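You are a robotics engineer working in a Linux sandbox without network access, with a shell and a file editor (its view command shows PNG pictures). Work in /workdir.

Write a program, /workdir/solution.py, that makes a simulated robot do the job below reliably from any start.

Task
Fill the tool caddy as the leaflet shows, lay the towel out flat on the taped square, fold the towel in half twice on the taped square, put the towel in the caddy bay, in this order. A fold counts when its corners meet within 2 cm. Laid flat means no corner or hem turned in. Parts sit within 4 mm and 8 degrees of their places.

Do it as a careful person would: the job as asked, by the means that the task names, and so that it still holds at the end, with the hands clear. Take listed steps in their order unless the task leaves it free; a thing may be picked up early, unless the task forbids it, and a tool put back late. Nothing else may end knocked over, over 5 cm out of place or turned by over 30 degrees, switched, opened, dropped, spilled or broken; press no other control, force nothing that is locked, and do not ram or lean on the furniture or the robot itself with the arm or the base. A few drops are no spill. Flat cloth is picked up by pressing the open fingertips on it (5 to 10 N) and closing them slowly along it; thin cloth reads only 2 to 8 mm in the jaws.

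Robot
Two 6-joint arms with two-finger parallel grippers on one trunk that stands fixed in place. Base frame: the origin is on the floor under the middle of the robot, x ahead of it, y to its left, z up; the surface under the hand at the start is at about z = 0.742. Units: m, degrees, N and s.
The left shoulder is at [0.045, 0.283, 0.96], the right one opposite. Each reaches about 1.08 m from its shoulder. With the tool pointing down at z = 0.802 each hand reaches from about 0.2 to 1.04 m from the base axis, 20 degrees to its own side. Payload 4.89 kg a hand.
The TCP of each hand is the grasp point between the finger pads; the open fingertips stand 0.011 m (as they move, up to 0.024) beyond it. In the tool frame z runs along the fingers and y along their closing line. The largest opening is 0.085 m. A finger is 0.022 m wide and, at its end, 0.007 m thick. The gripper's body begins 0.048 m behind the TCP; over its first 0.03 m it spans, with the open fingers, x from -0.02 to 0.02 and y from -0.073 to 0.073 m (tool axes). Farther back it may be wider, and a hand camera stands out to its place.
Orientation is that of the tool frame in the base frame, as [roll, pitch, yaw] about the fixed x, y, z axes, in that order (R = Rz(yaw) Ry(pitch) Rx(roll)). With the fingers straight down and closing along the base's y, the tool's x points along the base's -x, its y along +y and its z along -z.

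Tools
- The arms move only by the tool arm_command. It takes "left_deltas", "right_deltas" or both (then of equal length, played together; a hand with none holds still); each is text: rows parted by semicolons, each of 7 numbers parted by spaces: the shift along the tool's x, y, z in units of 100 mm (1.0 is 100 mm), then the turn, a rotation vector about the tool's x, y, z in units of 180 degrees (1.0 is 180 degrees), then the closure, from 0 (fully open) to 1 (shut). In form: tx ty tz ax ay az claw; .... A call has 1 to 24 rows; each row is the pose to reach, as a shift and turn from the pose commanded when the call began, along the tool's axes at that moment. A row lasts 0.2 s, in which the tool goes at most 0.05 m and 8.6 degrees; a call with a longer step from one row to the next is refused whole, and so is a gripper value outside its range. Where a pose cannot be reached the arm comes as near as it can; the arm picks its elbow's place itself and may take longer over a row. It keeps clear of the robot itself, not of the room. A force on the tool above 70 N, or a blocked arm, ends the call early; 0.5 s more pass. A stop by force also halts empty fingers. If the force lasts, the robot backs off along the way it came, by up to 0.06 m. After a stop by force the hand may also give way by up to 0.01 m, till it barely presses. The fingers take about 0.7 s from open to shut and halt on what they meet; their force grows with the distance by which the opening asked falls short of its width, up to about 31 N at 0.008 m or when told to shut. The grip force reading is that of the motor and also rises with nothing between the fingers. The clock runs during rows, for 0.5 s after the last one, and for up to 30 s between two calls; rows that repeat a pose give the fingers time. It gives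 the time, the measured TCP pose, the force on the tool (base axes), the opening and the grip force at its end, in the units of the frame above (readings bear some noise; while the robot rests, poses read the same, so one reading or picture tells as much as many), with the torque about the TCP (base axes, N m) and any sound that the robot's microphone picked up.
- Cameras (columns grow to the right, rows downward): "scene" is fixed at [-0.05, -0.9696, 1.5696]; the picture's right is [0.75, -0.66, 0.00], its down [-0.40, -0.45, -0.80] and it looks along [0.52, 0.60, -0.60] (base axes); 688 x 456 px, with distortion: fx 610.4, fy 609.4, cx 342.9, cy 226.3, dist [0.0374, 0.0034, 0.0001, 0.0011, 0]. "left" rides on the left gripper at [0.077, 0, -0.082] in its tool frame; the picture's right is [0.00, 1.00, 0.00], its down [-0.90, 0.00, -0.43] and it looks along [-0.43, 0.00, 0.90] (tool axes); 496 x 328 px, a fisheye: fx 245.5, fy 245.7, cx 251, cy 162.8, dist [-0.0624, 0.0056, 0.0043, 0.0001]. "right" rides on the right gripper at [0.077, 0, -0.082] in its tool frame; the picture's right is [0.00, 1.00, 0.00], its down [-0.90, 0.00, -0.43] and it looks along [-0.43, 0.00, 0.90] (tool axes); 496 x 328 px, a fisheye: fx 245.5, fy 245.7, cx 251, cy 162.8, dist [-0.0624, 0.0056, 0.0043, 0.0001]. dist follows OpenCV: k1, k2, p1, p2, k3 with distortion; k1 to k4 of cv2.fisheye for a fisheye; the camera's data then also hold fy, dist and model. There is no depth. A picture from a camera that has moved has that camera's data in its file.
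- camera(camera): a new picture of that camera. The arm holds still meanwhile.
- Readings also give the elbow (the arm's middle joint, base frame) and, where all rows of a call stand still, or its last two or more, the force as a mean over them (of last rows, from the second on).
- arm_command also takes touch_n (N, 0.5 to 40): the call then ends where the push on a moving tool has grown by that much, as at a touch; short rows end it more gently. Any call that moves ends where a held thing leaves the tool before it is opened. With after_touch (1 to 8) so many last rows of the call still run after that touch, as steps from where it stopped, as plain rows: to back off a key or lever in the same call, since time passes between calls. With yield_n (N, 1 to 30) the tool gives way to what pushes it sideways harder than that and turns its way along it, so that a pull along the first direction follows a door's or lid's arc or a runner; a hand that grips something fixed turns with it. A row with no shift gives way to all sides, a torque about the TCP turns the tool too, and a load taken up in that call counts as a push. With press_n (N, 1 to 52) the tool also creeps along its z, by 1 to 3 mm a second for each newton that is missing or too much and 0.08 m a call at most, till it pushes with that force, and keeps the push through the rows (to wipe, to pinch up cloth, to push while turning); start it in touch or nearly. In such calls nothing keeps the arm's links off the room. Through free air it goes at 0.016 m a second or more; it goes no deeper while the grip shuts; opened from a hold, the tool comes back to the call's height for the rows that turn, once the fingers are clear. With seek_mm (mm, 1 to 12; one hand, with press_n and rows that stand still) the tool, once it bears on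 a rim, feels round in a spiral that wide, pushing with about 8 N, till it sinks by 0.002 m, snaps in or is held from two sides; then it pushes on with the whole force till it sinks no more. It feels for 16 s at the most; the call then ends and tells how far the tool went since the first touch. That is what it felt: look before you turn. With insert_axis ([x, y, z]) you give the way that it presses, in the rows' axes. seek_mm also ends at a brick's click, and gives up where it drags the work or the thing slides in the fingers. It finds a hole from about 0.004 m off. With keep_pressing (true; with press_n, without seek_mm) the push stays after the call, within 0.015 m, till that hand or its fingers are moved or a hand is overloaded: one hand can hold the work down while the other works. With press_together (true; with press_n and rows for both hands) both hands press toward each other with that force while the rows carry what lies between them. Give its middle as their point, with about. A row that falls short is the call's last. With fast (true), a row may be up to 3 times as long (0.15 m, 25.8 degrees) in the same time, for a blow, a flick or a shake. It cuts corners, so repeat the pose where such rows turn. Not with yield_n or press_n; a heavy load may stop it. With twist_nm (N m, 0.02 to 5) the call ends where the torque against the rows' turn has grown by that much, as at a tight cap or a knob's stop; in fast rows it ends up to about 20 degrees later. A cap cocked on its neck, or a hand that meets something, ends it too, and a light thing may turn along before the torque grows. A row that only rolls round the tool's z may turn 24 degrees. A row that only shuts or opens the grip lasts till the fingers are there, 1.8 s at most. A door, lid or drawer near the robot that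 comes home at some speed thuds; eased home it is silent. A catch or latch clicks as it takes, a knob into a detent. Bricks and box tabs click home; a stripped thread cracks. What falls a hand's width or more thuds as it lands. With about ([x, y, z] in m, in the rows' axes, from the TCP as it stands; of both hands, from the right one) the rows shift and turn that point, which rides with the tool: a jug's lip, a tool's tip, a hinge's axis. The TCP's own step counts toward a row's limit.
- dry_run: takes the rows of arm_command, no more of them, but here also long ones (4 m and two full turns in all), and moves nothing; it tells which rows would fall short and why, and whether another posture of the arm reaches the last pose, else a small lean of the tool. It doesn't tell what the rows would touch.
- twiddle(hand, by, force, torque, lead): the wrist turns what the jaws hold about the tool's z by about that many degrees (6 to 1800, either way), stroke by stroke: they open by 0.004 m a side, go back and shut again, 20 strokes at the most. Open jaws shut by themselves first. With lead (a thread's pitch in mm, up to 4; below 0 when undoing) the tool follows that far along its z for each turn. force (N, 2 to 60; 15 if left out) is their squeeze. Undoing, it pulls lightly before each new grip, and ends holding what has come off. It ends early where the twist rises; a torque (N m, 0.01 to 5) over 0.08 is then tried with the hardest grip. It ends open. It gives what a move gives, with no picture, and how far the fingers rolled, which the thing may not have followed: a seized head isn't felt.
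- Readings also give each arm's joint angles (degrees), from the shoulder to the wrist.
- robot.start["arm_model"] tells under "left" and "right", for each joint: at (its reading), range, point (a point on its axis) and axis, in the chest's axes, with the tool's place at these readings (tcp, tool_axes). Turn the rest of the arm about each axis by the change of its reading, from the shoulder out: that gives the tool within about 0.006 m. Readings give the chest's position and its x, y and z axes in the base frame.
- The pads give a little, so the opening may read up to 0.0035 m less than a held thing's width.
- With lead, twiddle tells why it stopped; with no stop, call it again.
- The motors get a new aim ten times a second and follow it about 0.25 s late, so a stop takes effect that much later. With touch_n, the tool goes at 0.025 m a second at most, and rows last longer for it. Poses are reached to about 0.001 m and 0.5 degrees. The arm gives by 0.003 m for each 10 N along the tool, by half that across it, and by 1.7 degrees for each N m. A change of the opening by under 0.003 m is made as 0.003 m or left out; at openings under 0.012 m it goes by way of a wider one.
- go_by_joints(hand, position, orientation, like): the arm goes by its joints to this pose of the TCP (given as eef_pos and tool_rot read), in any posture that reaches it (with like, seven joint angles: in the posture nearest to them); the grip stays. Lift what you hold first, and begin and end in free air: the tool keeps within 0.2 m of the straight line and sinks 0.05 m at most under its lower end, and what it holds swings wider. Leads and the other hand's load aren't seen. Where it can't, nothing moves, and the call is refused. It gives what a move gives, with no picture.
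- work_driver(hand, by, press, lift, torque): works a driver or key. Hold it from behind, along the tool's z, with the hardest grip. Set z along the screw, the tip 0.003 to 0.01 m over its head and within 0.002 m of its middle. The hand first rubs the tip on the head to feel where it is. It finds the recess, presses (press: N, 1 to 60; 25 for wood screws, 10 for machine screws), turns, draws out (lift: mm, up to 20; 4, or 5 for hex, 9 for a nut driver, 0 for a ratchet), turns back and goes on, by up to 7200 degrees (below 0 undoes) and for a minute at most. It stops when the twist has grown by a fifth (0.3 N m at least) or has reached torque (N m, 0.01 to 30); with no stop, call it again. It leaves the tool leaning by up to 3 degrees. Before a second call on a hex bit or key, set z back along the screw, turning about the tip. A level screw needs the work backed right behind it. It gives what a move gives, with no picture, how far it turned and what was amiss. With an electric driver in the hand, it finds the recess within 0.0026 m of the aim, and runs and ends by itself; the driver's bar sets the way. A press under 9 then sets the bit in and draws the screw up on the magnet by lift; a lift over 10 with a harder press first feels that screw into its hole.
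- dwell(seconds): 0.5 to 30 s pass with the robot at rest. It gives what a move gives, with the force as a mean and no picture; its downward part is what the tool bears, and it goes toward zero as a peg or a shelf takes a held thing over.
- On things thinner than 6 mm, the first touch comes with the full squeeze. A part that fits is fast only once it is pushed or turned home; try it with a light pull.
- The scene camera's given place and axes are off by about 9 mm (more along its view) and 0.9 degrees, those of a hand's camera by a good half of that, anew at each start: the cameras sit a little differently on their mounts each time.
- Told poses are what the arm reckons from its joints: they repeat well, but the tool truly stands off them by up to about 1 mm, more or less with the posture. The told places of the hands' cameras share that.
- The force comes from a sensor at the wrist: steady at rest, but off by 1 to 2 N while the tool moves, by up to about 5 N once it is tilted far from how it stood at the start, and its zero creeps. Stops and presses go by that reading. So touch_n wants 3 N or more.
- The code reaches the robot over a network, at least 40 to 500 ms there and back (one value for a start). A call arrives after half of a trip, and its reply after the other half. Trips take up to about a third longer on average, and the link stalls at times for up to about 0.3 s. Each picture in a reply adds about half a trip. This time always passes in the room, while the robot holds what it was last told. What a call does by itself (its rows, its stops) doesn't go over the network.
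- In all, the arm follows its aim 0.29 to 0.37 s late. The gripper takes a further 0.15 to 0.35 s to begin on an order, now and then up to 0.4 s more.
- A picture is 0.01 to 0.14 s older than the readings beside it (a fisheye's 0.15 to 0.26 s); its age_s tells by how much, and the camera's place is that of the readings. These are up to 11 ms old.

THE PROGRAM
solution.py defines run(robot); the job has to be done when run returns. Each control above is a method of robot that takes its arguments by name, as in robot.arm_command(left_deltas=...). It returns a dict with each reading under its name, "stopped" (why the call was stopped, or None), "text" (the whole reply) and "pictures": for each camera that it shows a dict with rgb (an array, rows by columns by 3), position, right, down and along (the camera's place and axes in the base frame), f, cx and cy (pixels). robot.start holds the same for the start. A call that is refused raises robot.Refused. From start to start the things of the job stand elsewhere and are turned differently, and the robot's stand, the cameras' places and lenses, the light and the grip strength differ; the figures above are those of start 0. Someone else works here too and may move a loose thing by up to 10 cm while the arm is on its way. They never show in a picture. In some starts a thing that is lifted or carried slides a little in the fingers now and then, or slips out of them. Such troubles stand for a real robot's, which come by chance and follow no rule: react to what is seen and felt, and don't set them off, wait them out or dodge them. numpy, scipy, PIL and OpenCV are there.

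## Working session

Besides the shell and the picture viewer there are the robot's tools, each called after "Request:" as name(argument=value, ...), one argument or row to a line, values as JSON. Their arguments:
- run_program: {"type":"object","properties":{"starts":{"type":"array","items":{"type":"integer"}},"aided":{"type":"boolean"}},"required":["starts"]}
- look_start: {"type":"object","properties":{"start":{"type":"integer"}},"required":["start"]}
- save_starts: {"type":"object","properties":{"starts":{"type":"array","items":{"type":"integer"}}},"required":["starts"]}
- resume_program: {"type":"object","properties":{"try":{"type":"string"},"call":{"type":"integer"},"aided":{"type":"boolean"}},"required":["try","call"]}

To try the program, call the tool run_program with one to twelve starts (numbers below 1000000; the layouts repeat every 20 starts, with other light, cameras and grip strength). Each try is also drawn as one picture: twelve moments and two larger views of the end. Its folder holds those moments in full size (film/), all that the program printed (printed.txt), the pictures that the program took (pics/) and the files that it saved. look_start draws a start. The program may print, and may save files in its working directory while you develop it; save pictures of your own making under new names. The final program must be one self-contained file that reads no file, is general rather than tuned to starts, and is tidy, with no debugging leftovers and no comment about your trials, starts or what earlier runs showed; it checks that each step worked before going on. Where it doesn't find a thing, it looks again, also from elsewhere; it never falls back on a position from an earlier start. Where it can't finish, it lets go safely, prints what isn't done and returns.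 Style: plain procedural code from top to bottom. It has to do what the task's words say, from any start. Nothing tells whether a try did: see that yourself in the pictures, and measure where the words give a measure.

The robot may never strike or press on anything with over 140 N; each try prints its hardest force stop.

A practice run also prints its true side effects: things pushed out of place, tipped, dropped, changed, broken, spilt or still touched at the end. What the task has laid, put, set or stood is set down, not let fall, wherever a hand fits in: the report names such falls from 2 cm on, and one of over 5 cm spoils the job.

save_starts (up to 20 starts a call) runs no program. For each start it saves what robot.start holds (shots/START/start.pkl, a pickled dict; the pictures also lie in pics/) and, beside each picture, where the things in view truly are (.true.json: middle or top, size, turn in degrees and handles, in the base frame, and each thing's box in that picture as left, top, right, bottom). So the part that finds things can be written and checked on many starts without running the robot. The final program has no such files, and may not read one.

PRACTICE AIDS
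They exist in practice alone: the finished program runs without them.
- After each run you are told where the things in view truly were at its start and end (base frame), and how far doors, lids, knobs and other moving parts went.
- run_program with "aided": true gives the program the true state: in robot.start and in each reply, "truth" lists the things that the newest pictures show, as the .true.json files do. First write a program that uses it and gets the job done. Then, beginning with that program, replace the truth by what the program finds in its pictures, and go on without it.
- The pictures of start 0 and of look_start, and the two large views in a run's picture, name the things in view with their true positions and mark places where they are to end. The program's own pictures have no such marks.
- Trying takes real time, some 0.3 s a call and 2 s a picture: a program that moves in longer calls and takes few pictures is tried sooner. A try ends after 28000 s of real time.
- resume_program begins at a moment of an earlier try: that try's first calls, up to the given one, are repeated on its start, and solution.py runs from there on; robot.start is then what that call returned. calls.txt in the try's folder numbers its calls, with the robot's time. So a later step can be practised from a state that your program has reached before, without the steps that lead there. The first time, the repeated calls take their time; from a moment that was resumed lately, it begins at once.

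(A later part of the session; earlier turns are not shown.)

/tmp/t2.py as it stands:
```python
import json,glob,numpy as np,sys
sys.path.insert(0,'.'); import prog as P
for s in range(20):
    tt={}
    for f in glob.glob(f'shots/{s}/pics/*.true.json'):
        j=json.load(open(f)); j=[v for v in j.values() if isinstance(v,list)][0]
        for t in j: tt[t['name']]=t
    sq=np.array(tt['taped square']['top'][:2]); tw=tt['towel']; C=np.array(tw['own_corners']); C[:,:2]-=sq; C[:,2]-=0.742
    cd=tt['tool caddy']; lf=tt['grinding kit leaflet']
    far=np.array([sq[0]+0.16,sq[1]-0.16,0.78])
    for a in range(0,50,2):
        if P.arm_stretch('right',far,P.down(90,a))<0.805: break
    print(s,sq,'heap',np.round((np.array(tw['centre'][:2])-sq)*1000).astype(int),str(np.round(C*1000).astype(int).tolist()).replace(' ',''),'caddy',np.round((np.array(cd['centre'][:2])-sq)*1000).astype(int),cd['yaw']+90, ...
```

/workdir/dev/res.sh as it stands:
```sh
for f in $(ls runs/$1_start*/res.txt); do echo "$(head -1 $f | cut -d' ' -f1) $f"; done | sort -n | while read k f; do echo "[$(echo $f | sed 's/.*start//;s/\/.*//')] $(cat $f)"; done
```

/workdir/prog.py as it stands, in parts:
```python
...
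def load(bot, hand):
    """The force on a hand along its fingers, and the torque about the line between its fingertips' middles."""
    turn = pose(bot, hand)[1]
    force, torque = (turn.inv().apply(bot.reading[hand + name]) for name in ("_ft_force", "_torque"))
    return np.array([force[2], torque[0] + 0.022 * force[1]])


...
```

```bash
cd /workdir; sed -n '/^def stow/,/^def start/p' runs/045_start320/prog_used.py; sed -n '/^def pinch(/,/^def take_edge/p' runs/045_start320/prog_used.py; bash dev/res.sh 045 | cut -c1-170; echo; bash dev/res.sh 046 | cut -c1-170
```

```text
def stow(bot, outline):
    """Lifts the folded towel by its four hems and lays it into the bay."""
    corners = fit_sides(outline, SPINE)
    first = bearing(corners[2] - corners[1]) - 90
    grips = {"left": SimpleNamespace(point=corners[1] + STACK_INSET * heading(first + 90), out=first, side=0, splay=0, yaw=first - 90)}
    take_edge(bot, outline, grips, STACK_BITE)
    tip, length = fingertips(bot, "left"), TOWEL[1] / 2
    hang, out = length - STACK_BITE, nearest(bot.caddy[2], first - 30, 90)
    bay = placed(bot.caddy, [BAY_MIDDLE, 0, BAY_FLOOR]) - (TOWEL[0] / 4 - STACK_INSET) * heading(out + 90)
    foot = bay - (length / 2 + 0.005) * heading(out)
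    carry(bot, hold_poses(grips, [(tip + 0.05 * Z - 0.01 * heading(first), first, 0),
                                  (tip + hang * (Z - 0.6 * heading(first)), first, 0),
                                  (tip + (hang + 0.07) * Z - 0.6 * hang * heading(first), first, 0),
                                  (foot + (hang + 0.07) * Z, out, 0)]), step=0.025, hold=3)
    end = bay + (length / 2 - STACK_BITE - 0.005) * heading(out) + 0.025 * Z
    carry(bot, hold_poses(grips, [(foot + (hang + 0.01) * Z, out, 0),
                                  (foot + hang * (0.55 * heading(out) + 0.75 * Z), out, 0), (end, out, 0)]), step=0.015)
    let_go_of_edge(bot, grips, 0.02 * heading(out))
    pat(bot, grips, end - 0.025 * Z + (STACK_BITE + 0.01) * heading(out) - (STACK_INSET - 0.02) * heading(out + 90), out, 0, heading(out))


def start(robot):
def pinch(bot, grips, bite):
    """Presses the hovering fingers on both sides of an edge and closes them.

    The finger on the cloth keeps its place, and the hand rolls so that the other one stays down on the table.
    """
    ways = {}
    for hand, grip in grips.items():
        point, opening = pinch_spot(grip, bite)
        ways[hand] = [tips(hand, point + z * Z, grip.yaw, opening, True, grip.splay) for z in (0.03, 0.012, 0.005, 0.003)]
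    move(bot, ways, hold=3)
    press_evenly(bot, grips, opening + 0.007)
    for hand, grip in grips.items():
        tcp, turn = pose(bot, hand)
        ways[hand] = []
        for share, width in [*zip(np.linspace(0.15, 0.85, 5), np.linspace(opening, 0.02, 6)[1:]), (1.0, 0.0)]:
            roll = turn.apply(Y)[2] * ((opening + 0.007) / (max(width, 0.02) + 0.007) - 1) * KEEP
            ways[hand].append((tcp - share * (opening / 2 - 0.005) * heading(grip.out), turn * Rotation.from_rotvec(roll * X), width))
    move(bot, ways, hold=4, press_n=PRESS)
    bot.reading = bot.robot.dwell(seconds=1.0)


def take_edge(bot, outline, grips, bite):
[325] 0 q 0
parts [0,1] [-1,-1] [-1,0] [-1,0] [0,0] t196
lay True z[1,1,1,2] open 0.98 top 11 g[29,40]
  ONCE  [-2,5,1] [-1,5,2] top 10 len [182,178] g[29,29]
  pre   [5,1,2] [10,8,13] [2,6,18] S13/18 g[97,58]
  TWICE [5,1,2] [11,6,9] [5,4,11] S12/14
  pre   [10,12,5] [12,9,14] [3,2,30] S15/27 g[50]
  BAY   [11,10,6] [14,5,7] [10,2,10] S15/15 centre [-6,-7] t439
[323] 1 q 1
parts [1,0] [0,0] [-1,0] [0,0] [0,-1] t184
lay True z[1,1,1,1] open 0.98 top 10 g[33,30]
  ONCE  [-4,8,0] [-3,7,2] top 10 len [181,178] g[30,30]
  pre   [9,5,1] [-2,-6,10] [-133,81,17] S161/161 g[44,22]
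  TWICE [8,4,1] [-4,-6,11] [-135,80,17] S162/162
[335] 2 q 0
parts [0,1] [0,0] [0,0] [-1,1] [-1,1] t202
lay True z[1,1,1,2] open 0.97 top 10 g[29,29]
  ONCE  [0,4,2] [-4,6,2] top 10 len [178,178] g[29,29]
  pre   [5,0,2] [5,5,12] [-5,1,19] S11/19 g[47,61]
  TWICE [5,-1,2] [6,2,9] [1,1,12] S6/11
  pre   [9,-3,5] [5,-3,9] [2,-7,20] S9/17 g[65]
  BAY   [9,-2,6] [6,-3,8] [4,-6,15] S9/12 centre [-7,-5] t458
[330] 3 q 1
parts [1,-1] [0,-2] [-1,0] [0,-1] [0,-1] t201
lay True z[1,3,2,2] open 0.98 top 8 g[23,29]
  ONCE  [-3,5,0] [-5,6,2] top 10 len [183,177] g[29,29]
  pre   [8,2,1] [16,29,8] [4,18,7] S33/33 g[32,41]
  TWICE [8,2,1] [17,28,5] [5,16,4] S33/33
  pre   [6,9,5] [1,11,31] [-5,0,28] S14/28 g[75]
FAILED Unfinished('an arm was stopped on its way')
[326] 4 q 0
FAILED Unfinished('the sieve was not found')
[327] 5 q 1
parts [0,0] [0,0] [0,0] [0,0] [0,1] t192
lay False z[1,1,1,3] open 0.75 top 43 g[28,28]
lay False z[1,1,1,1] open 0.80 top 17 g[32,36]
lay False z[1,1,4,1] open 0.81 top 19 g[32,43]
lay False z[1,1,8,1] open 0.72 top 28 g[28,24]
FAILED Unfinished('an arm was stopped on its way')
[322] 6 q 0
parts [0,0] [1,0] [1,1] [1,0] [1,1] t197
lay True z[1,13,1,1] open 0.97 top 13 g[29,25]
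  ONCE  [1,23,0] [-5,6,2] top 16 len [163,181] g[25,29]
  pre   [22,-3,1] [22,-17,17] [3,-16,26] S27/34 g[32,65]
  TWICE [22,-1,1] [24,-15,18] [4,-16,22] S28/32
  pre   [70,-33,5] [73,-54,13] [46,-58,23] S90/90 g[36]
  BAY   [69,-35,5] [72,-55,13] [47,-59,21] S91/91 centre [9,-12] t458
[332] 7 q 1
parts [-1,1] [-1,1] [-1,0] [-1,0] [0,0] t203
lay True z[1,7,2,2] open 0.99 top 10 g[24,27]
  ONCE  [-3,5,0] [-5,3,2] top 11 len [180,179] g[24,27]
  pre   [5,3,2] [5,2,12] [-2,-5,15] S10/16 g[56,52]
  TWICE [6,2,2] [5,0,9] [1,-6,12] S10/14
  pre   [-7,2,6] [-1,-7,21] [-7,-15,32] S17/31 g[60]
  BAY   [0,11,6] [1,-8,10] [-4,-14,13] S25/26 centre [-19,0] t453
[321] 8 q 0
FAILED Unfinished('the spatula was not found')
[320] 9 q 1
parts [0,2] [0,1] [1,2] [1,1] [1,0] t177
lay False z[1,1,1,4] open 0.96 top 16 g[84,25]
lay True z[1,1,1,17] open 0.98 top 17 g[28,31]
  ONCE  [0,2,1] [0,4,4] top 9 len [183,174] g[28,25]
  pre   [3,-1,2] [6,3,11] [1,3,16] S6/15 g[45,53]
  TWICE [2,0,3] [6,2,8] [1,2,9] S6/9
  pre   [11,-1,5] [11,-1,7] [9,-2,10] S11/11 g[56]
  BAY   [11,0,5] [11,-1,7] [9,-1,9] S11/11 centre [-10,-11] t439
[337] 10 q 0
parts [1,1] [0,-1] [0,1] [-1,0] [1,1] t222
lay False z[1,1,2,2] open 0.94 top 28 g[23,31]
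lay True z[1,1,1,1] open 0.96 top 15 g[27,23]
  ONCE  [-3,-3,2] [0,1,2] top 15 len [182,180] g[27,23]
  pre   [2,3,2] [-3,-4,15] [-12,-2,21] S15/24 g[62,82]
  TWICE [3,3,2] [-2,-6,11] [-4,0,11] S10/13
  pre   [8,13,5] [9,-5,16] [3,-4,28] S18/29 g[47]
  BAY   [9,10,5] [8,-8,9] [5,-7,18] S18/22 centre [5,-4] t497
[338] 11 q 1
parts [0,1] [-1,1] [0,0] [0,0] [0,1] t198
lay True z[1,1,1,2] open 0.98 top 10 g[28,25]
  ONCE  [0,6,1] [0,7,2] top 8 len [178,179] g[28,37]
  pre   [6,1,2] [9,-6,9] [6,-4,17] S11/17 g[47,28]
  TWICE [6,1,1] [10,-6,7] [9,-4,12] S12/14
  pre   [24,-23,6] [23,-42,5] [20,-47,19] S50/52 g[59]
  BAY   [26,-24,5] [24,-43,5] [22,-45,9] S50/50 centre [-18,-1] t444

[341] 0 BC
lay True z[3,1,1,2] open 0.99 top 11 hem32 g[28,28]
  ONCE  [-1,0,2] [-3,7,2] top 16 len [179,179] g[28,28]
  TWICE [2,1,2] [2,3,8] [-109,37,9] S116/117 g[46,28]
[349] 1 CB
lay True z[1,1,1,2] open 0.98 top 9 hem32 g[28,28]
  ONCE  [-2,6,0] [0,7,2] top 8 len [179,180] g[28,25]
  TWICE [7,0,1] [6,-7,9] [8,-2,10] S9/12 g[53,28]
   pin  [-6,5,7] [4,-2,17] [2,0,20] S11/16 g[71]
   hang [-123,-16,178] [-115,-22,190] [-117,-19,195] S124/224
  BAYC  [23,7,5] [27,-3,6] [29,-1,7] S29/29
[342] 2 DE
lay True z[1,11,1,2] open 0.99 top 11 hem32 g[23,29]
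  ONCE  [-1,4,1] [-3,2,2] top 9 len [183,180] g[29,29]
  TWICE [5,0,2] [6,1,9] [0,-2,10] S7/10 g[49,61]
   pin  [1,2,2] [-1,-3,33] [-9,-20,38] S23/42 g[49]
   hang [-1,3,168] [-2,-6,188] [-47,-23,201] S52/62
  BAYD  [11,7,6] [10,2,11] [6,-3,13] S12/13
   pin  [1,5,5] [13,9,8] [-15,-1,50] S29/51 g[64]
   hang [1,5,156] [12,9,161] [-19,-1,200] S32/50
  BAYE  [8,-7,5] [12,-8,6] [12,-11,9] S16/16
[346] 3 EC
lay False z[1,1,1,2] open 0.95 top 14 hem32 g[23,26]
lay False z[1,1,4,1] open 0.95 top 16 hem32 g[36,33]
lay True z[1,3,2,1] open 0.98 top 12 hem01 g[23,26]
  ONCE  [-1,-3,1] [6,16,0] top 17 len [180,176] g[26,26]
  TWICE [-1,3,3] [-10,-13,6] [-14,-4,8] S18/18 g[36,33]
   pin  [2,-1,9] [8,-1,46] [8,-6,46] S10/43 g[53]
   hang [1,-1,163] [0,-2,200] [-2,-6,200] S6/42
  BAYE  [15,0,5] [32,-12,5] [27,-10,7] S34/34
[347] 4 BD
lay False z[1,1,1,1] open 0.75 top 30 hem32 g[24,32]
lay False z[1,10,3,6] open 0.99 top 12 hem12 g[24,28]
lay False z[1,15,1,3] open 0.99 top 15 hem03 g[24,24]
lay False z[1,15,1,3] open 0.95 top 21 hem03 g[28,41]
FAILED Unfinished('an arm was stopped on its way')
[343] 5 CE
lay True z[1,1,1,2] open 0.97 top 10 hem32 g[23,27]
  ONCE  [-5,5,0] [-7,4,2] top 12 len [182,179] g[23,27]
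  TWICE [11,4,1] [14,2,15] [0,1,16] S14/19 g[44,44]
   pin  [-9,-1,2] [-4,1,38] [-12,1,26] S12/37 g[36]
   hang [-138,-53,173] [-139,-50,210] [-144,-52,196] S153/252
  BAYC  [5,-39,5] [9,-35,13] [-6,-44,14] S44/45
[358] 6 BC
lay True z[3,1,1,2] open 0.99 top 11 hem32 g[29,24]
  ONCE  [5,-8,0] [-7,-2,1] top 15 len [178,179] g[29,19]
  TWICE [-4,-5,2] [7,7,14] [6,7,15] S16/20 g[43,43]
   pin  [-10,-10,27] [-21,-7,42] [-26,-11,42] S28/38 g[84]
   hang [-8,-8,188] [-20,-4,205] [-24,-8,203] S25/35
  BAYB  [0,-4,7] [16,11,9] [11,3,9] S21/22
   pin  [-7,12,11] [-7,12,23] [-1,7,31] S13/26 g[32]
   hang [-95,-10,178] [-94,-5,191] [-96,-18,202] S98/220
  BAYC  [16,4,6] [35,-11,5] [38,-13,6] S39/39
[367] 7 CB
lay False z[1,1,1,1] open 0.76 top 44 hem32 g[32,32]
lay False z[1,1,3,6] open 0.98 top 12 hem12 g[23,20]
lay False z[1,1,1,3] open 0.99 top 10 hem03 g[29,29]
FAILED Unfinished('an arm was stopped on its way')
[362] 8 DE
lay True z[2,15,1,1] open 0.98 top 15 hem32 g[29,29]
  ONCE  [29,34,-1] [6,11,1] top 12 len [145,175] g[23,29] missl missl missl missl
[350] 9 EC
lay True z[1,4,2,3] open 0.98 top 9 hem32 g[24,27]
  ONCE  [-1,8,0] [-4,7,2] top 11 len [179,179] g[27,27]
  TWICE [9,3,1] [31,11,19] [-130,71,13] S171/171 g[39,33]
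[344] 10 BD
lay True z[2,1,1,2] open 0.98 top 10 hem32 g[29,44]
  ONCE  [0,4,1] [0,6,2] top 8 len [183,175] g[29,29]
  TWICE [4,0,3] [47,26,2] [3,18,6] S53/53 g[44,68]
[353] 11 CE
lay True z[1,1,1,1] open 0.98 top 10 hem32 g[37,30]
  ONCE  [1,5,2] [0,4,2] top 8 len [179,176] g[30,22]
  TWICE [5,-2,3] [17,1,9] [10,6,13] S17/18 g[37,44]
   pin  [-7,5,16] [0,2,30] [-4,1,34] S9/33 g[33]
   hang [-112,-29,186] [-122,-39,201] [-125,-40,203] S131/234
  BAYC  [7,-6,5] [22,-35,5] [23,-31,9] S41/41
```

```bash
cd /workdir; bash dev/res.sh 047 | cut -c1-200; ls runs/047_start381 | head -80; cat dev/fu.py | head -60
```

```text
[391] 0 bite 0.034 mode 0 tilt 0.03 stack 0.045
lay True z[1,1,1,1] open 0.98 top 11 hem32 g[24,24]
  ONCE  [-3,6,0] [0,8,2] top 8 len [181,177] g[24,24]
  TWICE [5,4,1] [15,-9,6] [8,-3,13] S17/17 g[40,76] p[-20,19][-16,3] f[-18,75][-11,58] l[-19,30][-11,16] o[14,41][4,33] s[1,14][-10,22]
  BAY   [-4,2,7] [6,-10,13] [-5,-6,22] S15/18 centre [0,1] t245 g[72]
[384] 1 bite 0.04 mode 0 tilt 0.0 stack 0.038
lay True z[2,1,1,2] open 0.98 top 9 hem32 g[23,49]
  ONCE  [-3,2,1] [-7,4,2] top 11 len [184,179] g[23,23]
  TWICE [2,3,2] [-3,4,18] [-23,4,20] S24/30 g[80,53] p[-8,7][-11,1] f[-9,58][-7,51] l[-8,19][-8,12] o[6,31][2,28] s[-2,19][-14,22]
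  BAY   [-4,1,7] [-8,3,21] [-27,3,24] S27/33 centre [-1,3] t219 g[34]
[381] 2 bite 0.034 mode 1 tilt 0.0 stack 0.052
lay True z[3,1,1,1] open 0.99 top 10 hem32 g[29,40]
  ONCE  [0,2,3] [0,4,2] top 9 len [178,178] g[29,33]
  TWICE [2,0,3] [5,-11,10] [-1,-10,13] S12/15 g[77,68] p[-19,17][-16,3] f[-19,71][-13,57] l[-20,25][-12,13] o[41,15][30,21] s[-2,15][-12,21]
  BAY   [-7,-3,7] [-5,-12,13] [-11,-15,17] S18/22 centre [-1,-3] t228 g[97]
[388] 3 bite 0.04 mode 1 tilt 0.03 stack 0.045
lay True z[1,1,1,2] open 0.97 top 10 hem32 g[26,26]
  ONCE  [-3,6,0] [1,7,2] top 8 len [181,178] g[26,40]
  TWICE [6,3,1] [-4,-11,9] [-6,-7,12] S16/18 g[50,36] p[-20,17][-16,1] f[-20,71][-16,55] l[-19,27][-16,16] o[12,38][2,36] s[0,13][-3,19]
  BAY   [-1,2,7] [-18,-9,14] [-22,-5,17] S22/25 centre [0,13] t234 g[33]
[390] 4 bite 0.034 mode 0 tilt 0.0 stack 0.038
lay True z[1,6,1,2] open 0.97 top 10 hem32 g[30,30]
  ONCE  [-2,6,0] [-2,6,2] top 8 len [179,177] g[30,33]
  TWICE [7,2,2] [9,0,11] [3,-2,14] S9/13 g[48,63] p[-21,12][-25,4] f[-21,66][-21,58] l[-19,23][-19,15] o[8,37][3,36] s[0,17][-6,21]
  BAY   [3,2,6] [4,2,16] [-19,-8,17] S25/27 centre [6,8] t292 g[70]
[383] 5 bite 0.04 mode 0 tilt 0.0 stack 0.052
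lay True z[1,1,1,1] open 0.98 top 10 hem32 g[23,23]
  ONCE  [-3,3,3] [-4,4,2] top 7 len [180,182] g[23,28]
  TWICE [4,2,3] [1,-18,10] [-7,-13,12] S20/21 g[39,60] p[-23,14][-20,3] f[-23,63][-18,51] l[-22,21][-15,11] o[29,28][19,27] s[-1,15][-15,22]
  BAY   [4,1,4] [-3,-18,9] [-38,-19,9] S46/46 centre [-14,2] t277 g[103]
[382] 6 bite 0.034 mode 1 tilt 0.03 stack 0.045
lay True z[1,15,1,2] open 0.98 top 15 hem32 g[27,27]
  ONCE  [34,30,0] [1,6,1] top 8 len [144,177] g[23,23]
[387] 7 bite 0.04 mode 1 tilt 0.0 stack 0.038
lay False z[1,1,1,3] open 0.75 top 30 hem32 g[23,23]
lay False z[1,1,1,5] open 0.94 top 26 hem12 g[19,76]
lay False z[3,7,1,3] open 0.97 top 11 hem03 g[23,23]
lay False z[4,1,1,4] open 0.99 top 17 hem10 g[23,27]
lay False z[3,1,1,4] open 0.98 top 17 hem10 g[19,23]
lay True z[5,1,1,3] open 0.98 top 16 hem10 g[23,23]
order [2, 3, 0, 1]
  ONCE  [-3,1,2] [-29,17,-1] top 12 len [182,175] g[30,27]
[394] 8 bite 0.034 mode 0 tilt 0.0 stack 0.052
lay True z[1,1,1,1] open 0.98 top 10 hem32 g[29,29]
  ONCE  [-3,2,1] [-1,7,0] top 9 len [181,179] g[29,36]
  TWICE [3,3,2] [0,0,10] [-20,-4,9] S24/25 g[40,29] p[-14,13][-22,12] f[-14,74][-21,65] l[-13,36][-7,33] o[23,33][-34,30] s[-8,24][-24,18]
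  BAY   [-11,-4,6] [-17,-3,16] [-33,-5,14] S33/34 centre [3,5] t221 g[65]
[397] 9 bite 0.04 mode 0 tilt 0.03 stack 0.045
lay True z[1,1,2,2] open 0.96 top 11 hem32 g[24,24]
  ONCE  [6,2,0] [-4,8,2] top 16 len [179,177] g[27,24]
  TWICE [2,-6,2] [-6,-8,10] [-15,-4,13] S16/19 g[49,59] p[-20,18][-15,4] f[-20,72][-13,52] l[-22,27][-11,14] o[46,15][28,24] s[1,14][-12,23]
  BAY   [0,-5,5] [-23,-13,16] [-47,-21,19] S51/53 centre [-6,13] t253 g[97]
[399] 10 bite 0.034 mode 1 tilt 0.0 stack 0.038
lay True z[1,1,1,3] open 0.97 top 10 hem32 g[32,27]
  ONCE  [3,1,1] [-4,3,2] top 14 len [179,178] g[27,24]
  TWICE [3,-3,3] [6,-2,9] [0,-4,12] S6/11 g[48,64] p[-21,10][-22,3] f[-21,65][-21,58] l[-20,23][-19,17] o[45,12][34,20] s[2,11][-9,20]
  BAY   [0,-3,7] [1,-3,15] [-25,-15,16] S29/31 centre [1,6] t277 g[88]
[396] 11 bite 0.04 mode 1 tilt 0.0 stack 0.052
lay True z[1,1,1,2] open 0.98 top 10 hem32 g[24,29]
  ONCE  [1,6,1] [-1,4,2] top 11 len [179,177] g[24,29]
  TWICE [6,-2,2] [-3,-4,11] [-10,-4,14] S15/19 g[48,51] p[-24,11][-26,4] f[-26,64][-26,54] l[-24,22][-23,15] o[31,22][26,23] s[-4,18][-12,21]
  BAY   [1,-2,6] [-26,-10,16] [-54,-22,17] S58/59 centre [-5,21] t250 g[83]
calls.txt
film
film.png
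log.txt
p001_right_search.pkl
p002_right_calibrate_right.pkl
p003_right_calibrate_right.pkl
p004_right_calibrate_right.pkl
p005_right_calibrate_right.pkl
p006_right_calibrate_right.pkl
p007_right_calibrate_right.pkl
p008_left_calibrate_left.pkl
p009_left_calibrate_left.pkl
p010_left_calibrate_left.pkl
p011_left_calibrate_left.pkl
p012_left_calibrate_left.pkl
p013_left_find_towel.pkl
p014_left_still_there.pkl
p015_right_still_there.pkl
p016_left_find_towel.pkl
p017_left_still_there.pkl
p018_right_still_there.pkl
p019_left_sight_corner.pkl
p020_right_sight_corner.pkl
p021_left_sight_corner.pkl
p022_right_sight_corner.pkl
p023_left_once.pkl
p024_left_still_there.pkl
p025_right_still_there.pkl
p026_right_pinch.pkl
p027_left_forty.pkl
p028_right_forty.pkl
p029_right_land.pkl
p030_right_open.pkl
p031_right_swept.pkl
p032_left_twice.pkl
p033_left_still_there.pkl
p034_left_bay.pkl
pics
printed.txt
prog_used.py
res.txt
solution.py
"""fold experiments"""
import sys; sys.path.insert(0,'/workdir/dev')
from t2 import *
def inframe(v,way): return np.array([v@heading(way),v@heading(way+90),v[2]])
def show(bot,tag,way,origin,cams=('left',),hands=True):
    for c in cams: D['tag']=tag; bot.robot.camera(camera=c)
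    res('  %-6s'%tag,' '.join('%d%s'%(i,mm(inframe(k-level(origin,TABLE),way))) for i,k in enumerate(corners())),' '.join(h[0]+mm(inframe(fingertips(bot,h)-level(origin,TABLE),way)) for h in HANDS) if hands else '')
def edge(ends,sign,insets,rightcam=1,splay=0):
    """ends: hand -> end of the edge; sign +1: outside at line-90. rightcam +1 outward, -1 inward"""
    line=bearing(ends['left']-ends['right']); out=line-90*sign
    return {h:SimpleNamespace(point=level(ends[h]-s*insets[h]*heading(line),TABLE),out=out,side=s*sign,splay=splay,yaw=line if h=='right' and rightcam>0 else line-180) for h,s in SIDES.items()}
def grab(bot,G,bite):
    P.hover(bot,G,bite); g=P.pinch(bot,G,bite); return mm(np.array([g[h] for h in G])*10)
def under(bot,G,way,total,depth,F,free,tag,drop=0.025):
    """F: where the free edge's middle is to lie; free(): (middle, outside bearing)"""
    a,b=fingertips(bot,'left'),fingertips(bot,'right'); w=np.linalg.norm(a-b)+0.002; m=level((a+b)/2,TABLE); out=G['left'].out; way=nearest(way,out); F=level(F,TABLE)
    u=heading(way); u0=heading(out); L=total-depth; R=total/2-depth; top=L+0.04
    ok=move(bot,hold_poses(G,[(m-0.01*u0+0.07*Z,out,w),(m-0.35*L*u0+0.85*L*Z,out,w),(F+top*Z,(out+way)/2,w),(F+0.05*u+top*Z,way,w)]),step=0.035,hold=3)
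    pass
    ok&=move(bot,hold_poses(G,[(F+0.035*u+(L+0.005)*Z,way,w),(F-(total/2+0.03)*u+R*Z,way,w)]),step=0.025); show(bot,'back'+tag,way,F,('left','right'))
    E,way2=free(); way2=nearest(way2,way); u2=heading(way2); S=level(E,TABLE)-total/2*u2
    ok&=move(bot,hold_poses(G,[(S+R*np.cos(np.radians(a))*u2+R*np.sin(np.radians(a))*Z,way2,w) for a in np.linspace(90,np.degrees(np.arcsin(drop/R)),6)]),step=0.02); show(bot,'there'+tag,way,F,('left','right'))
    P.let_go_of_edge(bot,G)
    if not ok: res('  NOT OK')
    return way2
def flip(bot,G,total,depth,tag,drop=0.012,over=0.0):
    a,b=fingertips(bot,'left'),fingertips(bot,'right'); w=np.linalg.norm(a-b)+0.002; m=level((a+b)/2,TABLE); out=G['left'].out; u=heading(out)
    E=(G['left'].point+G['right'].point)/2; S=E-total/2*u; R=total/2-depth
    ok=move(bot,hold_poses(G,[(S+(R+over*(a>90))*np.cos(np.radians(a))*u+(R*0.85*np.sin(np.radians(a))*(a<180)+drop*(a==180))*Z,out,w) for a in np.linspace(0,180,10)[1:]]),step=0.025); show(bot,'there'+tag,out+180,S-total/2*u,('left','scene'))
    move(bot,{h:[(None,None,0.05)] for h in G},hold=1); rise(bot,G,0.07)
    if not ok: res('  NOT OK')
    return out+180

import glob,pickle
def restore(robot,tag,runs):
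    """find the try this was resumed from by the clock"""
    for f in sorted(glob.glob('/workdir/runs/%s/p*_left_%s.pkl'%(runs,tag))):
        d=pickle.load(open(f,'rb'))
        if np.allclose(d['r']['left_eef_pos'],robot.start.get('left_eef_pos',[9,9,9]),atol=3e-4) or ('left' in robot.start.get('pictures',{}) and np.allclose(d['pic']['position'],robot.start['pictures']['left']['position'],atol=3e-4)): break
    else: raise Exception('no source')
    bot=begin(robot); bot.reading={**d['r'],**{k:v for k,v in robot.start.items() if k.startswith(('left_','right_'))}}
    bot.mount['left']=d['mount']; bot.gain['left']=d['gain']
    for t in d['truth']: D['truth'].setdefault(t['name'],t)
    for g in sorted(glob.glob(os.path.dirname(f)+'/p*.pkl'))[:4]:
        for t in pickle.load(open(g,'rb'))['truth']: D['truth'].setdefault(t['name'],t)
    t=truth('taped square'); bot.square=np.r_[(t.get('top') or t['centre'])[:2],0.0]; bot.caddy=tcaddy()
    for h in HANDS: bot.opening[h]=0.0 if gap(bot,h)<0.009 else min(OPEN,gap(bot,h))
    bot.source=f.split('/')[-2]; return bot
def scoop(bot,G,bite,roll=3):
    """edge pinch with the outer finger lower"""
    P.hover(bot,G,bite); ways={}
    for h,g in G.items():
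        point,op=pinch_spot(g,bite); R=Rotation.from_rotvec(roll*heading(g.out+90),degrees=True)
        ways[h]=[]
        for z in (0.03,0.012,0.006,0.004):
            p,t,o=tips(h,point+z*Z,g.yaw,op,True,g.splay); ways[h].append((p,R*t,o))
    move(bot,ways,hold=3); move(bot,{h:[()] for h in G},rows=4,press_n=PRESS)
    shares=[*zip(np.linspace(0.15,0.85,4),np.linspace(op,0.02,5)[1:]),(1.0,0.0)]
    move(bot,{h:[(pose(bot,h)[0]-s*(op/2-0.005)*heading(g.out),None,w) for s,w in shares] for h,g in G.items()},hold=6,press_n=PRESS)
    return mm(np.array([gap(bot,h) for h in G])*10)
```

```bash
cd /workdir; cat runs/046_start342/solution.py; grep -h "pinch\|press_evenly" runs/046_start342/log.txt | tail -14 | cut -c1-200; grep -n "KEEP" runs/046_start342/prog_used.py runs/045_start320/prog_used.py | cut -c1-220; ls dev
```

```text
import sys; sys.path.insert(0,'/workdir/dev')
from job4 import *
V={'A':(0.06,0.055,0,7),'B':(0.06,0.055,1.0,9),'C':(0.038,0.045,1.0,9),'D':(0.078,0.055,0.5,9),'E':(0.038,0.062,0.5,9)}
def stow2(bot,c1,first,name,inbay):
    inset,bite,P.ROLL,P.PRESS=V[name]
    G={'left':SimpleNamespace(point=level(c1,BAY_FLOOR if inbay else TABLE)+inset*heading(first+90),out=first,side=0,splay=0,yaw=first-90)}
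    hover(bot,G,bite); P.pinch(bot,G,bite); P.ROLL=0; P.PRESS=7
    peek(bot,'pinched'+name); stack(' pin',first)
    tip,length=fingertips(bot,'left'),TOWEL[1]/2
    hang,out=length-bite,nearest(bot.caddy[2],first-(0 if inbay else 30),90)
    bay=placed(bot.caddy,[BAY_MIDDLE,0,BAY_FLOOR])-(TOWEL[0]/4-inset)*heading(out+90)
    foot=bay-(length/2+0.005)*heading(out)
    carry(bot,hold_poses(G,[(tip+0.05*Z-0.015*heading(first),first,0)]),step=0.025,hold=2); peek(bot,'lifted'+name)
    carry(bot,hold_poses(G,[(tip+hang*(Z-0.6*heading(first)),first,0),(tip+(hang+0.07)*Z-0.6*hang*heading(first),first,0),(foot+(hang+0.07)*Z,out,0)]),step=0.025,hold=3)
    peek(bot,'hang'+name); stack(' hang',out)
    end=bay+(length/2-bite-0.005)*heading(out)+0.025*Z
    carry(bot,hold_poses(G,[(foot+(hang+0.01)*Z,out,0),(foot+hang*(0.55*heading(out)+0.75*Z),out,0),(end,out,0)]),step=0.015)
    let_go_of_edge(bot,G,0.02*heading(out))
    P.pat(bot,G,end-0.025*Z+(bite+0.01)*heading(out)-(inset-0.02)*heading(out+90),out,0,heading(out))
    D['tag']='bay'+name; look_from(bot,'left',placed(bot.caddy,[BAY_MIDDLE,0,TABLE])+0.25*Z,0,-12,OPEN); stack('BAY'+name,out)
    return out
def job(bot):
    k=ticket('v'); names=('BC','CB','DE','EC','BD','CE')[k%6]; res(k,names)
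    P.SHIFT,P.END_SHIFT,P.FLAP=0.008,0.003,0.044
    sf=P.sight_free_hem
    def spy(*a):
        v=sf(*a)
        if v[2]: NOTE.append('miss%s'%v[2][0][0])
        return v
    P.sight_free_hem=spy
    fh=P.find_hem
    def spyh(*a):
        h=fh(*a); K=corners(); NOTE.append('hem'+''.join(str(np.linalg.norm(K-c.tip,axis=1).argmin()) for c in h.ends.values())); return h
    P.find_hem=spyh
    spies(False); prepare(bot,False); o=P.lay_flat(bot)
    K=corners(); q=fit_sides(o); order=[np.linalg.norm(K-c,axis=1).argmin() for c in q[[0,3,2,1]]]
    if order!=[0,1,2,3]:
        res('order',order); import job4,t2; old=t2.corners
        job4.corners=t2.corners=globals()['corners']=lambda: old()[order]
    o=first(bot,o)
    if o is not None: o=second(bot,o)
    if o is None: return
    q=fit_sides(o,SPINE); out=stow2(bot,q[1],bearing(q[2]-q[1])-90,names[0],False)
    if spreadof()<28:
        K=corners(); u=heading(out); v=heading(out+90); c=(K@u).max()*u+(K@v).min()*v
        stow2(bot,c,out,names[1],True)
def run(robot):
    guarded(job,begin(robot))
119  204.9  565 pinch              l [0.645,0.3555,0.7619] F[0.2,0.0,0.7] gap 0.0713 g0  
120  206.2  572 press_evenly       l [0.6452,0.3553,0.7597] F[-0.7,0.4,8.5] T[-0.28,0.35,-0.03] R[-179.7,0.3,124.6] gap 0.0719 g4 {'press_n': 9} 
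121  207.6  578 press_evenly       l [0.6453,0.3554,0.7595] F[-0.7,0.2,7.7] T[-0.24,0.3,-0.01] R[-179.2,0.3,124.6] gap 0.0719 g3 {'press_n': 9} 
122  209.0  584 press_evenly       l [0.6458,0.3559,0.759] F[-0.7,-0.3,8.1] T[-0.21,0.32,-0.02] R[-178.3,0.1,124.6] gap 0.0719 g3 {'press_n': 9} 
123  210.3  588 press_evenly       l [0.6456,0.3558,0.7587] F[0.9,-0.9,7.3] T[-0.03,-0.01,-0.02] R[-177.4,-0.1,124.6] gap 0.0716 g2 {'press_n': 9} 
124  213.1  603 pinch              l [0.6217,0.339,0.7676] F[1.9,0.7,8.8] T[-0.05,0.07,-0.03] R[-172.2,0.2,124.3] gap 0.0049 g37 {'press_n': 9} 
126   pic 28 left pinchedD
147  254.4  756 pinch              l [0.5042,-0.051,0.7636] F[0.1,0.5,0.6] gap 0.0780 g0  
148  255.7  762 press_evenly       l [0.5039,-0.0518,0.7606] F[-2.1,0.6,10.1] T[-0.21,0.41,-0.04] R[-179.4,0.2,109.1] gap 0.0792 g5 {'press_n': 9} 
149  257.1  768 press_evenly       l [0.5038,-0.0519,0.7606] F[-1.7,0.8,9.6] T[-0.18,0.47,-0.05] R[-179.4,0.2,109.2] gap 0.0792 g5 {'press_n': 9} 
150  258.4  774 press_evenly       l [0.5043,-0.0521,0.7603] F[-1.6,0.7,8.4] T[-0.15,0.35,-0.05] R[-178.7,-0.2,109.0] gap 0.0792 g4 {'press_n': 9} 
151  259.8  782 press_evenly       l [0.5053,-0.0518,0.76] F[-0.4,-0.7,8.1] T[-0.01,0.03,-0.05] R[-177.6,-0.1,109.0] gap 0.0789 g3 {'press_n': 9} 
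152  262.6  806 pinch              l [0.4745,-0.062,0.7717] F[2.1,0.6,8.6] T[0.0,0.04,-0.02] R[-172.2,0.0,109.1] gap 0.0064 g20 {'press_n': 9} 
154   pic 32 left pinchedE
runs/046_start342/prog_used.py:35:SHIFT, END_SHIFT, DRAG, KEEP, PATS = 0.009, 0.005, 0.07, -1, (0.03, 0.016)
runs/045_start320/prog_used.py:35:SHIFT, END_SHIFT, DRAG, KEEP, PATS = 0.009, 0.005, 0.07, -1, (0.03, 0.016)
runs/045_start320/prog_used.py:902:            roll = turn.apply(Y)[2] * ((opening + 0.007) / (max(width, 0.02) + 0.007) - 1) * KEEP
__pycache__
ba.py
both.sh
cal.py
ed.py
exp008.py
exp011.py
exp014.py
fu.py
grips.py
hem.py
jaws.py
job2.py
job3.py
job4.py
lib0.py
mont.py
moves.py
o1.py
o10.py
o11.py
o12.py
o13.py
o14.py
o15.py
o16.py
o17.py
o2.py
o3.py
o4.py
o5.py
o6.py
o7.py
o8.py
o9.py
off.py
raw.py
res.sh
show.py
show2.py
sides.py
starts.json
sum1.py
t2.py
tw.py
vis0.py
wrap.py
```

```bash
cd /workdir; cat dev/raw.py | head -30; python3 dev/raw.py 4 0.8 '046*:left_lifted'; ls runs/046*/p*left_lifted*
```

```text
import sys,glob,pickle,cv2,numpy as np,os,re
sys.path.insert(0,'/workdir/dev')
# raw.py cols scale 'runglob:regex' ...   (raw pictures side by side) 
cols=int(sys.argv[1]); sc=float(sys.argv[2]); ims=[]
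for a in sys.argv[3:]:
    run,rx=a.split(':')
    for dr in sorted(glob.glob('/workdir/runs/'+run),key=lambda s:int(s.split('start')[1])):
        for f in sorted(glob.glob(dr+'/p*.pkl')):
            if not re.search(rx,os.path.basename(f)): continue
            d=pickle.load(open(f,'rb')); im=d['pic']['rgb'][...,::-1].copy()
            if d['cam']=='scene': im=im[40:328+40,60:496+60] if not os.environ.get('CROP') else cv2.resize(im[eval(os.environ['CROP'])],(496,328),interpolation=cv2.INTER_CUBIC)
            im=cv2.resize(im,None,fx=sc,fy=sc,interpolation=cv2.INTER_AREA if sc<1 else cv2.INTER_CUBIC)
            cv2.putText(im,dr.split('start')[1]+' '+os.path.basename(f)[5:-4],(3,14),0,0.5,(0,255,255),1); ims.append(im)
while len(ims)%cols: ims.append(np.zeros_like(ims[0]))
cv2.imwrite('/workdir/v/a.png',np.vstack([np.hstack(ims[i:i+cols]) for i in range(0,len(ims),cols)]))
runs/046_start342/p029_left_liftedD.pkl
runs/046_start342/p033_left_liftedE.pkl
runs/046_start343/p029_left_liftedC.pkl
runs/046_start346/p036_left_liftedE.pkl
runs/046_start349/p030_left_liftedC.pkl
runs/046_start353/p028_left_liftedC.pkl
runs/046_start358/p031_left_liftedB.pkl
runs/046_start358/p035_left_liftedC.pkl
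```

View /workdir/v/a.png

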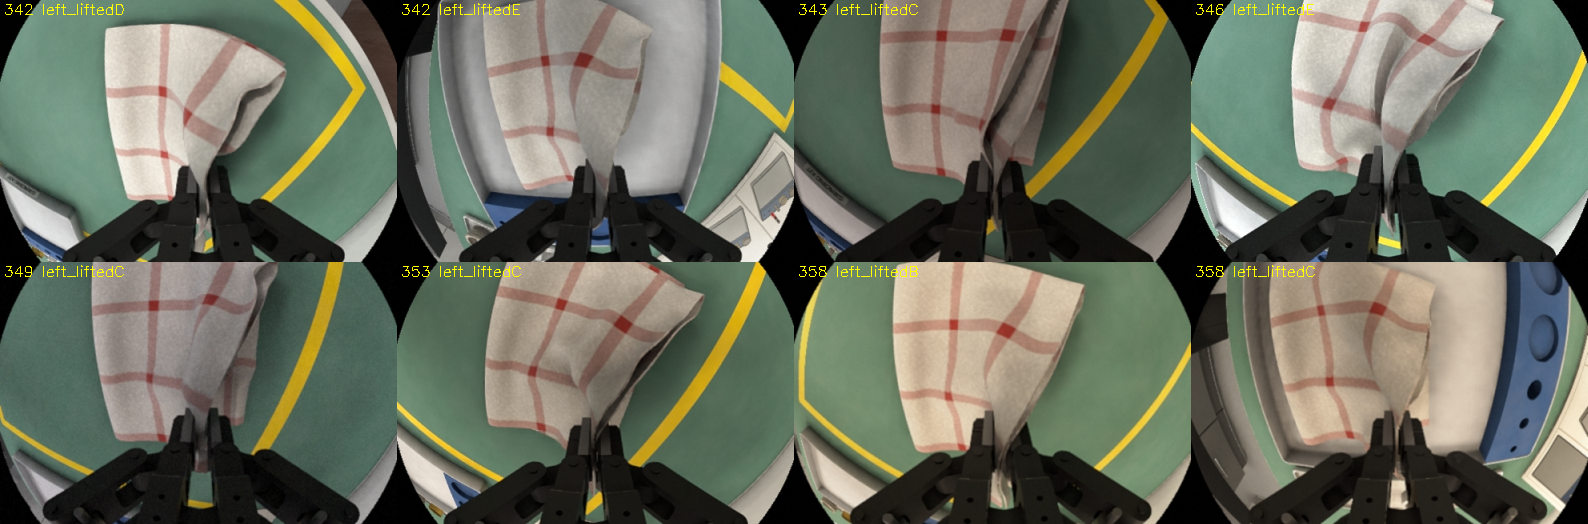

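```bash
cd /workdir; python3 - <<'E'
import json,glob,numpy as np
for s in range(20):
    T={}
    for f in glob.glob(f'shots/{s}/pics/*.true.json')+glob.glob(f'shots/{s}/*.true.json'):
        d=json.load(open(f)); d=d if isinstance(d,list) else d.get('things',d)
        for t in d: T[t['name']]=t
    c=T['tool caddy']; q=T['taped square']
    print(s,np.round((c.get('centre') or c.get('top'))[:2],2),c['yaw'],np.round((q.get('top') or q['centre'])[:2],2))
E
grep -n "def tcaddy" -A4 dev/*.py | head; grep -n "def seen" -A5 dev/*.py | head -20;  grep -n "def peek" -A4 dev/*.py | head; grep -n "def spreadof" -A2 dev/*.py|head -5; cat dev/o10.py
```

```text
0 [ 0.57 -0.22] -93.0 [0.65 0.16]
1 [ 0.62 -0.08] -93.0 [0.65 0.31]
2 [ 0.45 -0.07] -161.0 [0.5  0.26]
3 [ 0.52 -0.1 ] 178.0 [0.55 0.26]
4 [ 0.49 -0.21] -103.0 [0.55 0.16]
5 [ 0.59 -0.18] -94.0 [0.65 0.21]
6 [ 0.63 -0.12] -92.0 [0.65 0.26]
7 [ 0.61 -0.26] -100.0 [0.65 0.11]
8 [ 0.52 -0.17] -87.0 [0.6  0.21]
9 [ 0.52 -0.19] -90.0 [0.55 0.21]
10 [ 0.63 -0.28] -94.0 [0.7  0.11]
11 [ 0.52 -0.13] -91.0 [0.6  0.26]
12 [ 0.46 -0.13] -94.0 [0.5  0.26]
13 [ 0.47 -0.27] -83.0 [0.55 0.11]
14 [ 0.59 -0.17] -87.0 [0.65 0.21]
15 [ 0.48 -0.07] -90.0 [0.55 0.31]
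16 [ 0.56 -0.24] -92.0 [0.6  0.16]
17 [ 0.66 -0.13] -86.0 [0.7  0.26]
18 [ 0.6  -0.08] -89.0 [0.65 0.31]
19 [ 0.56 -0.14] -90.0 [0.65 0.26]
dev/t2.py:14:def tcaddy():
dev/t2.py-15-    t=truth('tool caddy'); a=t['yaw']+90; return np.r_[(np.array(t['centre'])+0.115*heading(a))[:2],a]
dev/t2.py-16-def seen(bot,tag,c,h): D['tag']=tag; return P.find_towel(bot,c,h)
dev/t2.py-17-def spy_pinch():
dev/t2.py-18-    """logs how far the corners moved in each pinch"""
--
dev/tw.py:119:def tcaddy():
dev/tw.py-120-    t=truth('tool caddy'); a=t['yaw']+90; return np.r_[(np.array(t['centre'])+0.115*heading(a))[:2],a]
dev/tw.py-121-def lay2(bot,A,uA,B,uB,mid,bite=0.037,roll=0):
dev/tw.py-122-    y2=nearest(bearing(uA)-90,0,180); y3=nearest(bearing(uB)-90,40,180)
dev/t2.py:16:def seen(bot,tag,c,h): D['tag']=tag; return P.find_towel(bot,c,h)
dev/t2.py-17-def spy_pinch():
dev/t2.py-18-    """logs how far the corners moved in each pinch"""
dev/t2.py-19-    orig=P.pinch
dev/t2.py-20-    def spy(bot,spots,opening,drifts):
dev/t2.py-21-        K=corners(); g=orig(bot,spots,opening,drifts); msg=' '.join('%s%.1f'%(h[0],1000*g[h]) for h in g)
dev/t2.py:13:def peek(bot,tag='peek'): D['tag']=tag; look(bot,'left')
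dev/t2.py-14-def tcaddy():
dev/t2.py-15-    t=truth('tool caddy'); a=t['yaw']+90; return np.r_[(np.array(t['centre'])+0.115*heading(a))[:2],a]
dev/t2.py-16-def seen(bot,tag,c,h): D['tag']=tag; return P.find_towel(bot,c,h)
dev/t2.py-17-def spy_pinch():
--
dev/tw.py:116:def peek(bot,tag='peek'): D['tag']=tag; look(bot,'left')
dev/tw.py-117-def quad(bot,pic,z=0.002,caddy=None,region=None):
dev/tw.py-118-    o=towel_outline(pic,region or ((*bot.square[:2],0),(0.48,0.48)),TABLE+z,caddy); K=fit_sides(o); return K
dev/tw.py-119-def tcaddy():
dev/t2.py:8:def spreadof(): K=corners(); return int(1000*max(np.linalg.norm(a-b) for a in K for b in K))
dev/t2.py-9-def state():
dev/t2.py-10-    t=truth('towel'); C=corners(); d=lambda i,j:int(1000*np.linalg.norm(C[i]-C[j]))
from off import *
from prog import *
# o10.py run tag cols starts... : rectified, contrast-stretched
ims=[]; tag=sys.argv[2]
for dr in sorted(glob.glob('/workdir/runs/'+sys.argv[1]+'*')):
    if sys.argv[4:] and dr.split('start')[1] not in sys.argv[4:]: continue
    for f in sorted(glob.glob(dr+'/p*_%s.pkl'%tag))[-1:]:
        d=pickle.load(open(f,'rb')); K=np.array(T(d,'towel')['own_corners']); p=desc(d)
        if tag=='once': way=bearing(K[1]-K[0])-90; c=(K[0]+K[1])/2-0.08*heading(way); size=(0.22,0.33); cell=0.0009
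        else:
            o=towel_outline(p,((*K[1][:2],0),(0.6,0.6)),TABLE+0.003); way=nearest(cv2.minAreaRect(o[:,:2].astype(np.float32))[2],bearing(K[1]-o.mean(0))+50,90); c=K[1]-0.06*heading(way)+0.075*heading(way+90); size=(0.20,0.23); cell=0.0008
        g=grid((c[0],c[1],way+180),size,cell,TABLE+0.004)
        im=np.stack([sample(p,p.rgb[...,k],g) for k in (2,1,0)],-1); w=np.percentile(im[...,1],90)
        im=((im/w-0.4)*390).clip(0,255).astype(np.uint8).copy()
        for i,q in enumerate(K):
            q=p.position+(q-p.position)*(TABLE+0.004-p.position[2])/(q[2]-p.position[2]); r=relative((c[0],c[1],way+180),q)
            uv=(int((r[1]+size[1]/2)/cell),int((r[0]+size[0]/2)/cell)); cv2.circle(im,uv,2,(255,0,0),-1); cv2.putText(im,str(i),(uv[0]+3,uv[1]+10),0,0.35,(255,120,0),1)
        cv2.putText(im,dr.split('start')[1],(3,im.shape[0]-4),0,0.45,(0,255,255),1); ims.append(im)
mont(ims,'/workdir/v/a.png',int(sys.argv[3]),1)
```

```bash
cd /workdir; python3 - <<'E'
import glob,re,numpy as np
from scipy.spatial.transform import Rotation as R
for run in ('045','047'):
  for f in sorted(glob.glob(f'runs/{run}_*/log.txt')):
    L=open(f).read().split('\n'); out=[]
    for i,l in enumerate(L):
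        if 'press_evenly' in l and 'press_evenly' not in L[i+1]:
            n=0
            while 'press_evenly' in L[i-n]: n+=1
            s=[]
            for m in re.finditer(r'([lr]) \[[^\]]*\] F\[([^\]]*)\] T\[[^\]]*\] R\[([^\]]*)\] gap ([\d.]+)',l):
                rot=R.from_euler('xyz',eval('['+m[3]+']'),degrees=True); s.append('%.1f'%abs(1000*rot.apply([0,1,0])[2]*(float(m[4])+0.007)))
            out.append('/'.join(s)+'(%d)'%n)
    print(f[5:17],*out)
E
```

```text
045_start320 1.3/1.3(6) 1.2/1.8(5) 1.4/1.5(6) 1.1/1.6(3) 3.2(4)
045_start321
045_start322 1.3/0.4(3) 0.5/0.5(7) 1.8/1.2(7) 3.5(4)
045_start323 1.5/1.4(7) 1.2/1.2(6) 0.2/0.6(2)
045_start325 1.5/1.1(7) 1.3/1.2(7) 2.0/1.0(6) 3.3(4)
045_start326
045_start327 1.1/0.9(5) 1.4/3.0(7) 1.2/2.1(5) 0.4/1.3(6)
045_start330 0.4/1.3(7) 1.4/1.1(5) 1.3/1.3(3) 3.1(4)
045_start332 1.4/1.5(7) 1.0/1.0(3) 0.8/1.3(7) 3.2(4)
045_start335 1.2/0.4(6) 1.2/1.1(3) 1.6/1.8(7) 1.4(3)
045_start337 1.2/1.2(7) 1.2/1.3(7) 1.4/1.6(6) 1.5/1.2(5) 3.2(4)
045_start338 1.2/2.0(7) 1.3/0.1(6) 1.5/1.0(5) 3.0(7)
047_start381 1.3/1.2(7) 2.0/0.2(4) 0.3/1.9(7) 0.4(1)
047_start382 1.5/1.2(7) 0.6/1.3(7)
047_start383 0.8/2.0(5) 1.0/1.3(7) 1.3/1.7(3) 3.3(4)
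047_start384 1.4/1.2(7) 1.2/1.2(6) 0.9/1.7(3) 3.0(4)
047_start387 1.1/2.8(7) 1.2/1.3(3) 1.5/0.5(7) 1.2/1.2(3) 0.3/1.2(6) 2.2/1.2(6) 1.2/1.3(6)
047_start388 1.4/0.4(6) 1.0/1.6(7) 0.7/1.5(3) 3.3(4)
047_start390 1.3/1.4(6) 1.2/1.2(6) 2.0/2.1(6) 3.1(4)
047_start391 1.1/2.1(4) 1.7/0.6(7) 0.6/0.5(2) 4.8(6)
047_start394 1.3/1.5(6) 1.2/0.9(3) 1.7/1.8(6) 3.6(5)
047_start396 1.2/1.3(6) 1.3/1.2(6) 0.9/1.4(5) 3.4(4)
047_start397 0.3/0.5(7) 2.0/0.1(5) 1.1/0.8(3) 3.3(4)
047_start399 1.2/1.4(7) 1.0/0.1(3) 1.7/1.7(6) 3.0(6)
```

```bash
cd /workdir; cat > dev/o18.py <<'E'
import glob,re,sys,numpy as np
from scipy.spatial.transform import Rotation as R
# o18.py runglob : press_evenly iterations as height(mm):uneven
for f in sorted(glob.glob(f'/workdir/runs/{sys.argv[1]}/log.txt')):
    L=open(f).read().split('\n'); seq={}
    for i,l in enumerate(L):
        if 'press_evenly' in l:
            for m in re.finditer(r'([lr]) \[[^\]]*\] F\[([^\]]*)\] T\[([^\]]*)\] R\[([^\]]*)\] gap ([\d.]+)',l):
                rot=R.from_euler('xyz',eval('['+m[4]+']'),degrees=True); F=rot.inv().apply(eval('['+m[2]+']')); T=rot.inv().apply(eval('['+m[3]+']')); s=float(m[5])+0.007
                seq.setdefault(m[1],[]).append('%.1f:%+.1f(%.0f)'%(1000*rot.apply([0,1,0])[2]*s,(T[0]+0.022*F[1])/(max(-F[2],4)*s/2),-F[2]))
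            if 'press_evenly' not in L[i+1]:
                for h,v in seq.items(): print(f.split('/')[-2][4:],h,*v)
                seq={}
E
python3 dev/o18.py '047_start39[17]'; python3 dev/o18.py '045_start323'
```

```text
start391 l -0.4:+1.0(9) -0.5:+1.0(6) -1.1:+0.5(6) -1.1:+0.4(8)
start391 r 0.2:-0.2(4) 0.4:-0.6(7) 1.2:-0.0(7) 2.1:+1.0(7)
start391 l 0.1:+0.3(9) -0.5:+0.7(6) -1.0:-0.1(6) -2.0:-1.5(9) -1.6:-1.2(7) -1.7:-1.3(6) -1.7:-1.3(6)
start391 r 0.2:-0.3(8) 0.2:-0.4(7) 0.2:-0.3(7) 0.1:-0.0(6) 0.2:-0.5(7) 0.4:-0.4(7) 0.6:+0.7(7)
start391 l 0.4:-1.5(8) 0.6:-1.6(7)
start391 r -0.4:+1.3(6) -0.5:+1.4(7)
start391 l 0.5:-1.6(7) 1.2:-1.0(7) 1.8:-1.1(7) 3.2:-0.8(6) 4.8:+0.3(7) 4.8:+0.2(7)
start397 l -0.6:+1.6(9) -0.5:+2.0(6) -1.1:+1.8(7) -2.0:-1.0(6) -2.0:-1.3(8) -1.5:+0.1(7) -0.3:+1.1(8)
start397 r 0.3:+1.0(5) 0.4:+0.0(7) 0.5:+0.4(7) 0.5:+0.1(9) 0.5:+0.4(7) 0.5:+0.3(7) 0.5:+0.2(7)
start397 l -0.1:+1.4(10) -0.5:+1.2(6) -1.1:+1.1(6) -2.0:-0.0(7) -2.0:-0.0(7)
start397 r -0.2:-1.6(1) 0.1:-0.2(5) -0.0:-1.2(6) 0.1:-0.1(6) 0.1:-0.4(8)
start397 l 0.2:-1.3(4) 0.7:-0.8(6) 1.1:+0.4(6)
start397 r -0.1:+0.9(6) -0.8:+0.7(8) -0.8:+0.5(8)
start397 l 0.4:-1.2(6) 1.1:-0.4(6) 2.0:-0.6(6) 3.3:+0.2(7)
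start323 l -0.3:+1.5(9) -0.6:+1.5(7) -1.2:+1.2(6) -2.1:-0.6(9) -2.2:-0.6(7) -1.5:+0.0(9) -1.5:+0.3(6)
start323 r 0.3:-1.5(9) 0.6:-1.6(7) 1.2:-1.1(7) 1.2:-1.0(6) 1.2:-0.9(7) 1.2:-1.7(5) 1.4:-0.9(8)
start323 l -0.1:+0.6(6) -0.2:+0.6(6) -0.7:+0.7(8) -1.4:-0.8(6) -1.3:-0.1(6) -1.2:+0.1(8)
start323 r 0.0:-1.9(6) 0.2:-1.9(7) 0.7:-1.7(7) 1.7:-0.3(7) 1.5:-0.2(7) 1.2:-0.9(7)
start323 l 0.1:+0.1(3) -0.2:-0.7(7)
start323 r -0.0:-0.1(4) -0.6:-0.5(6)
```

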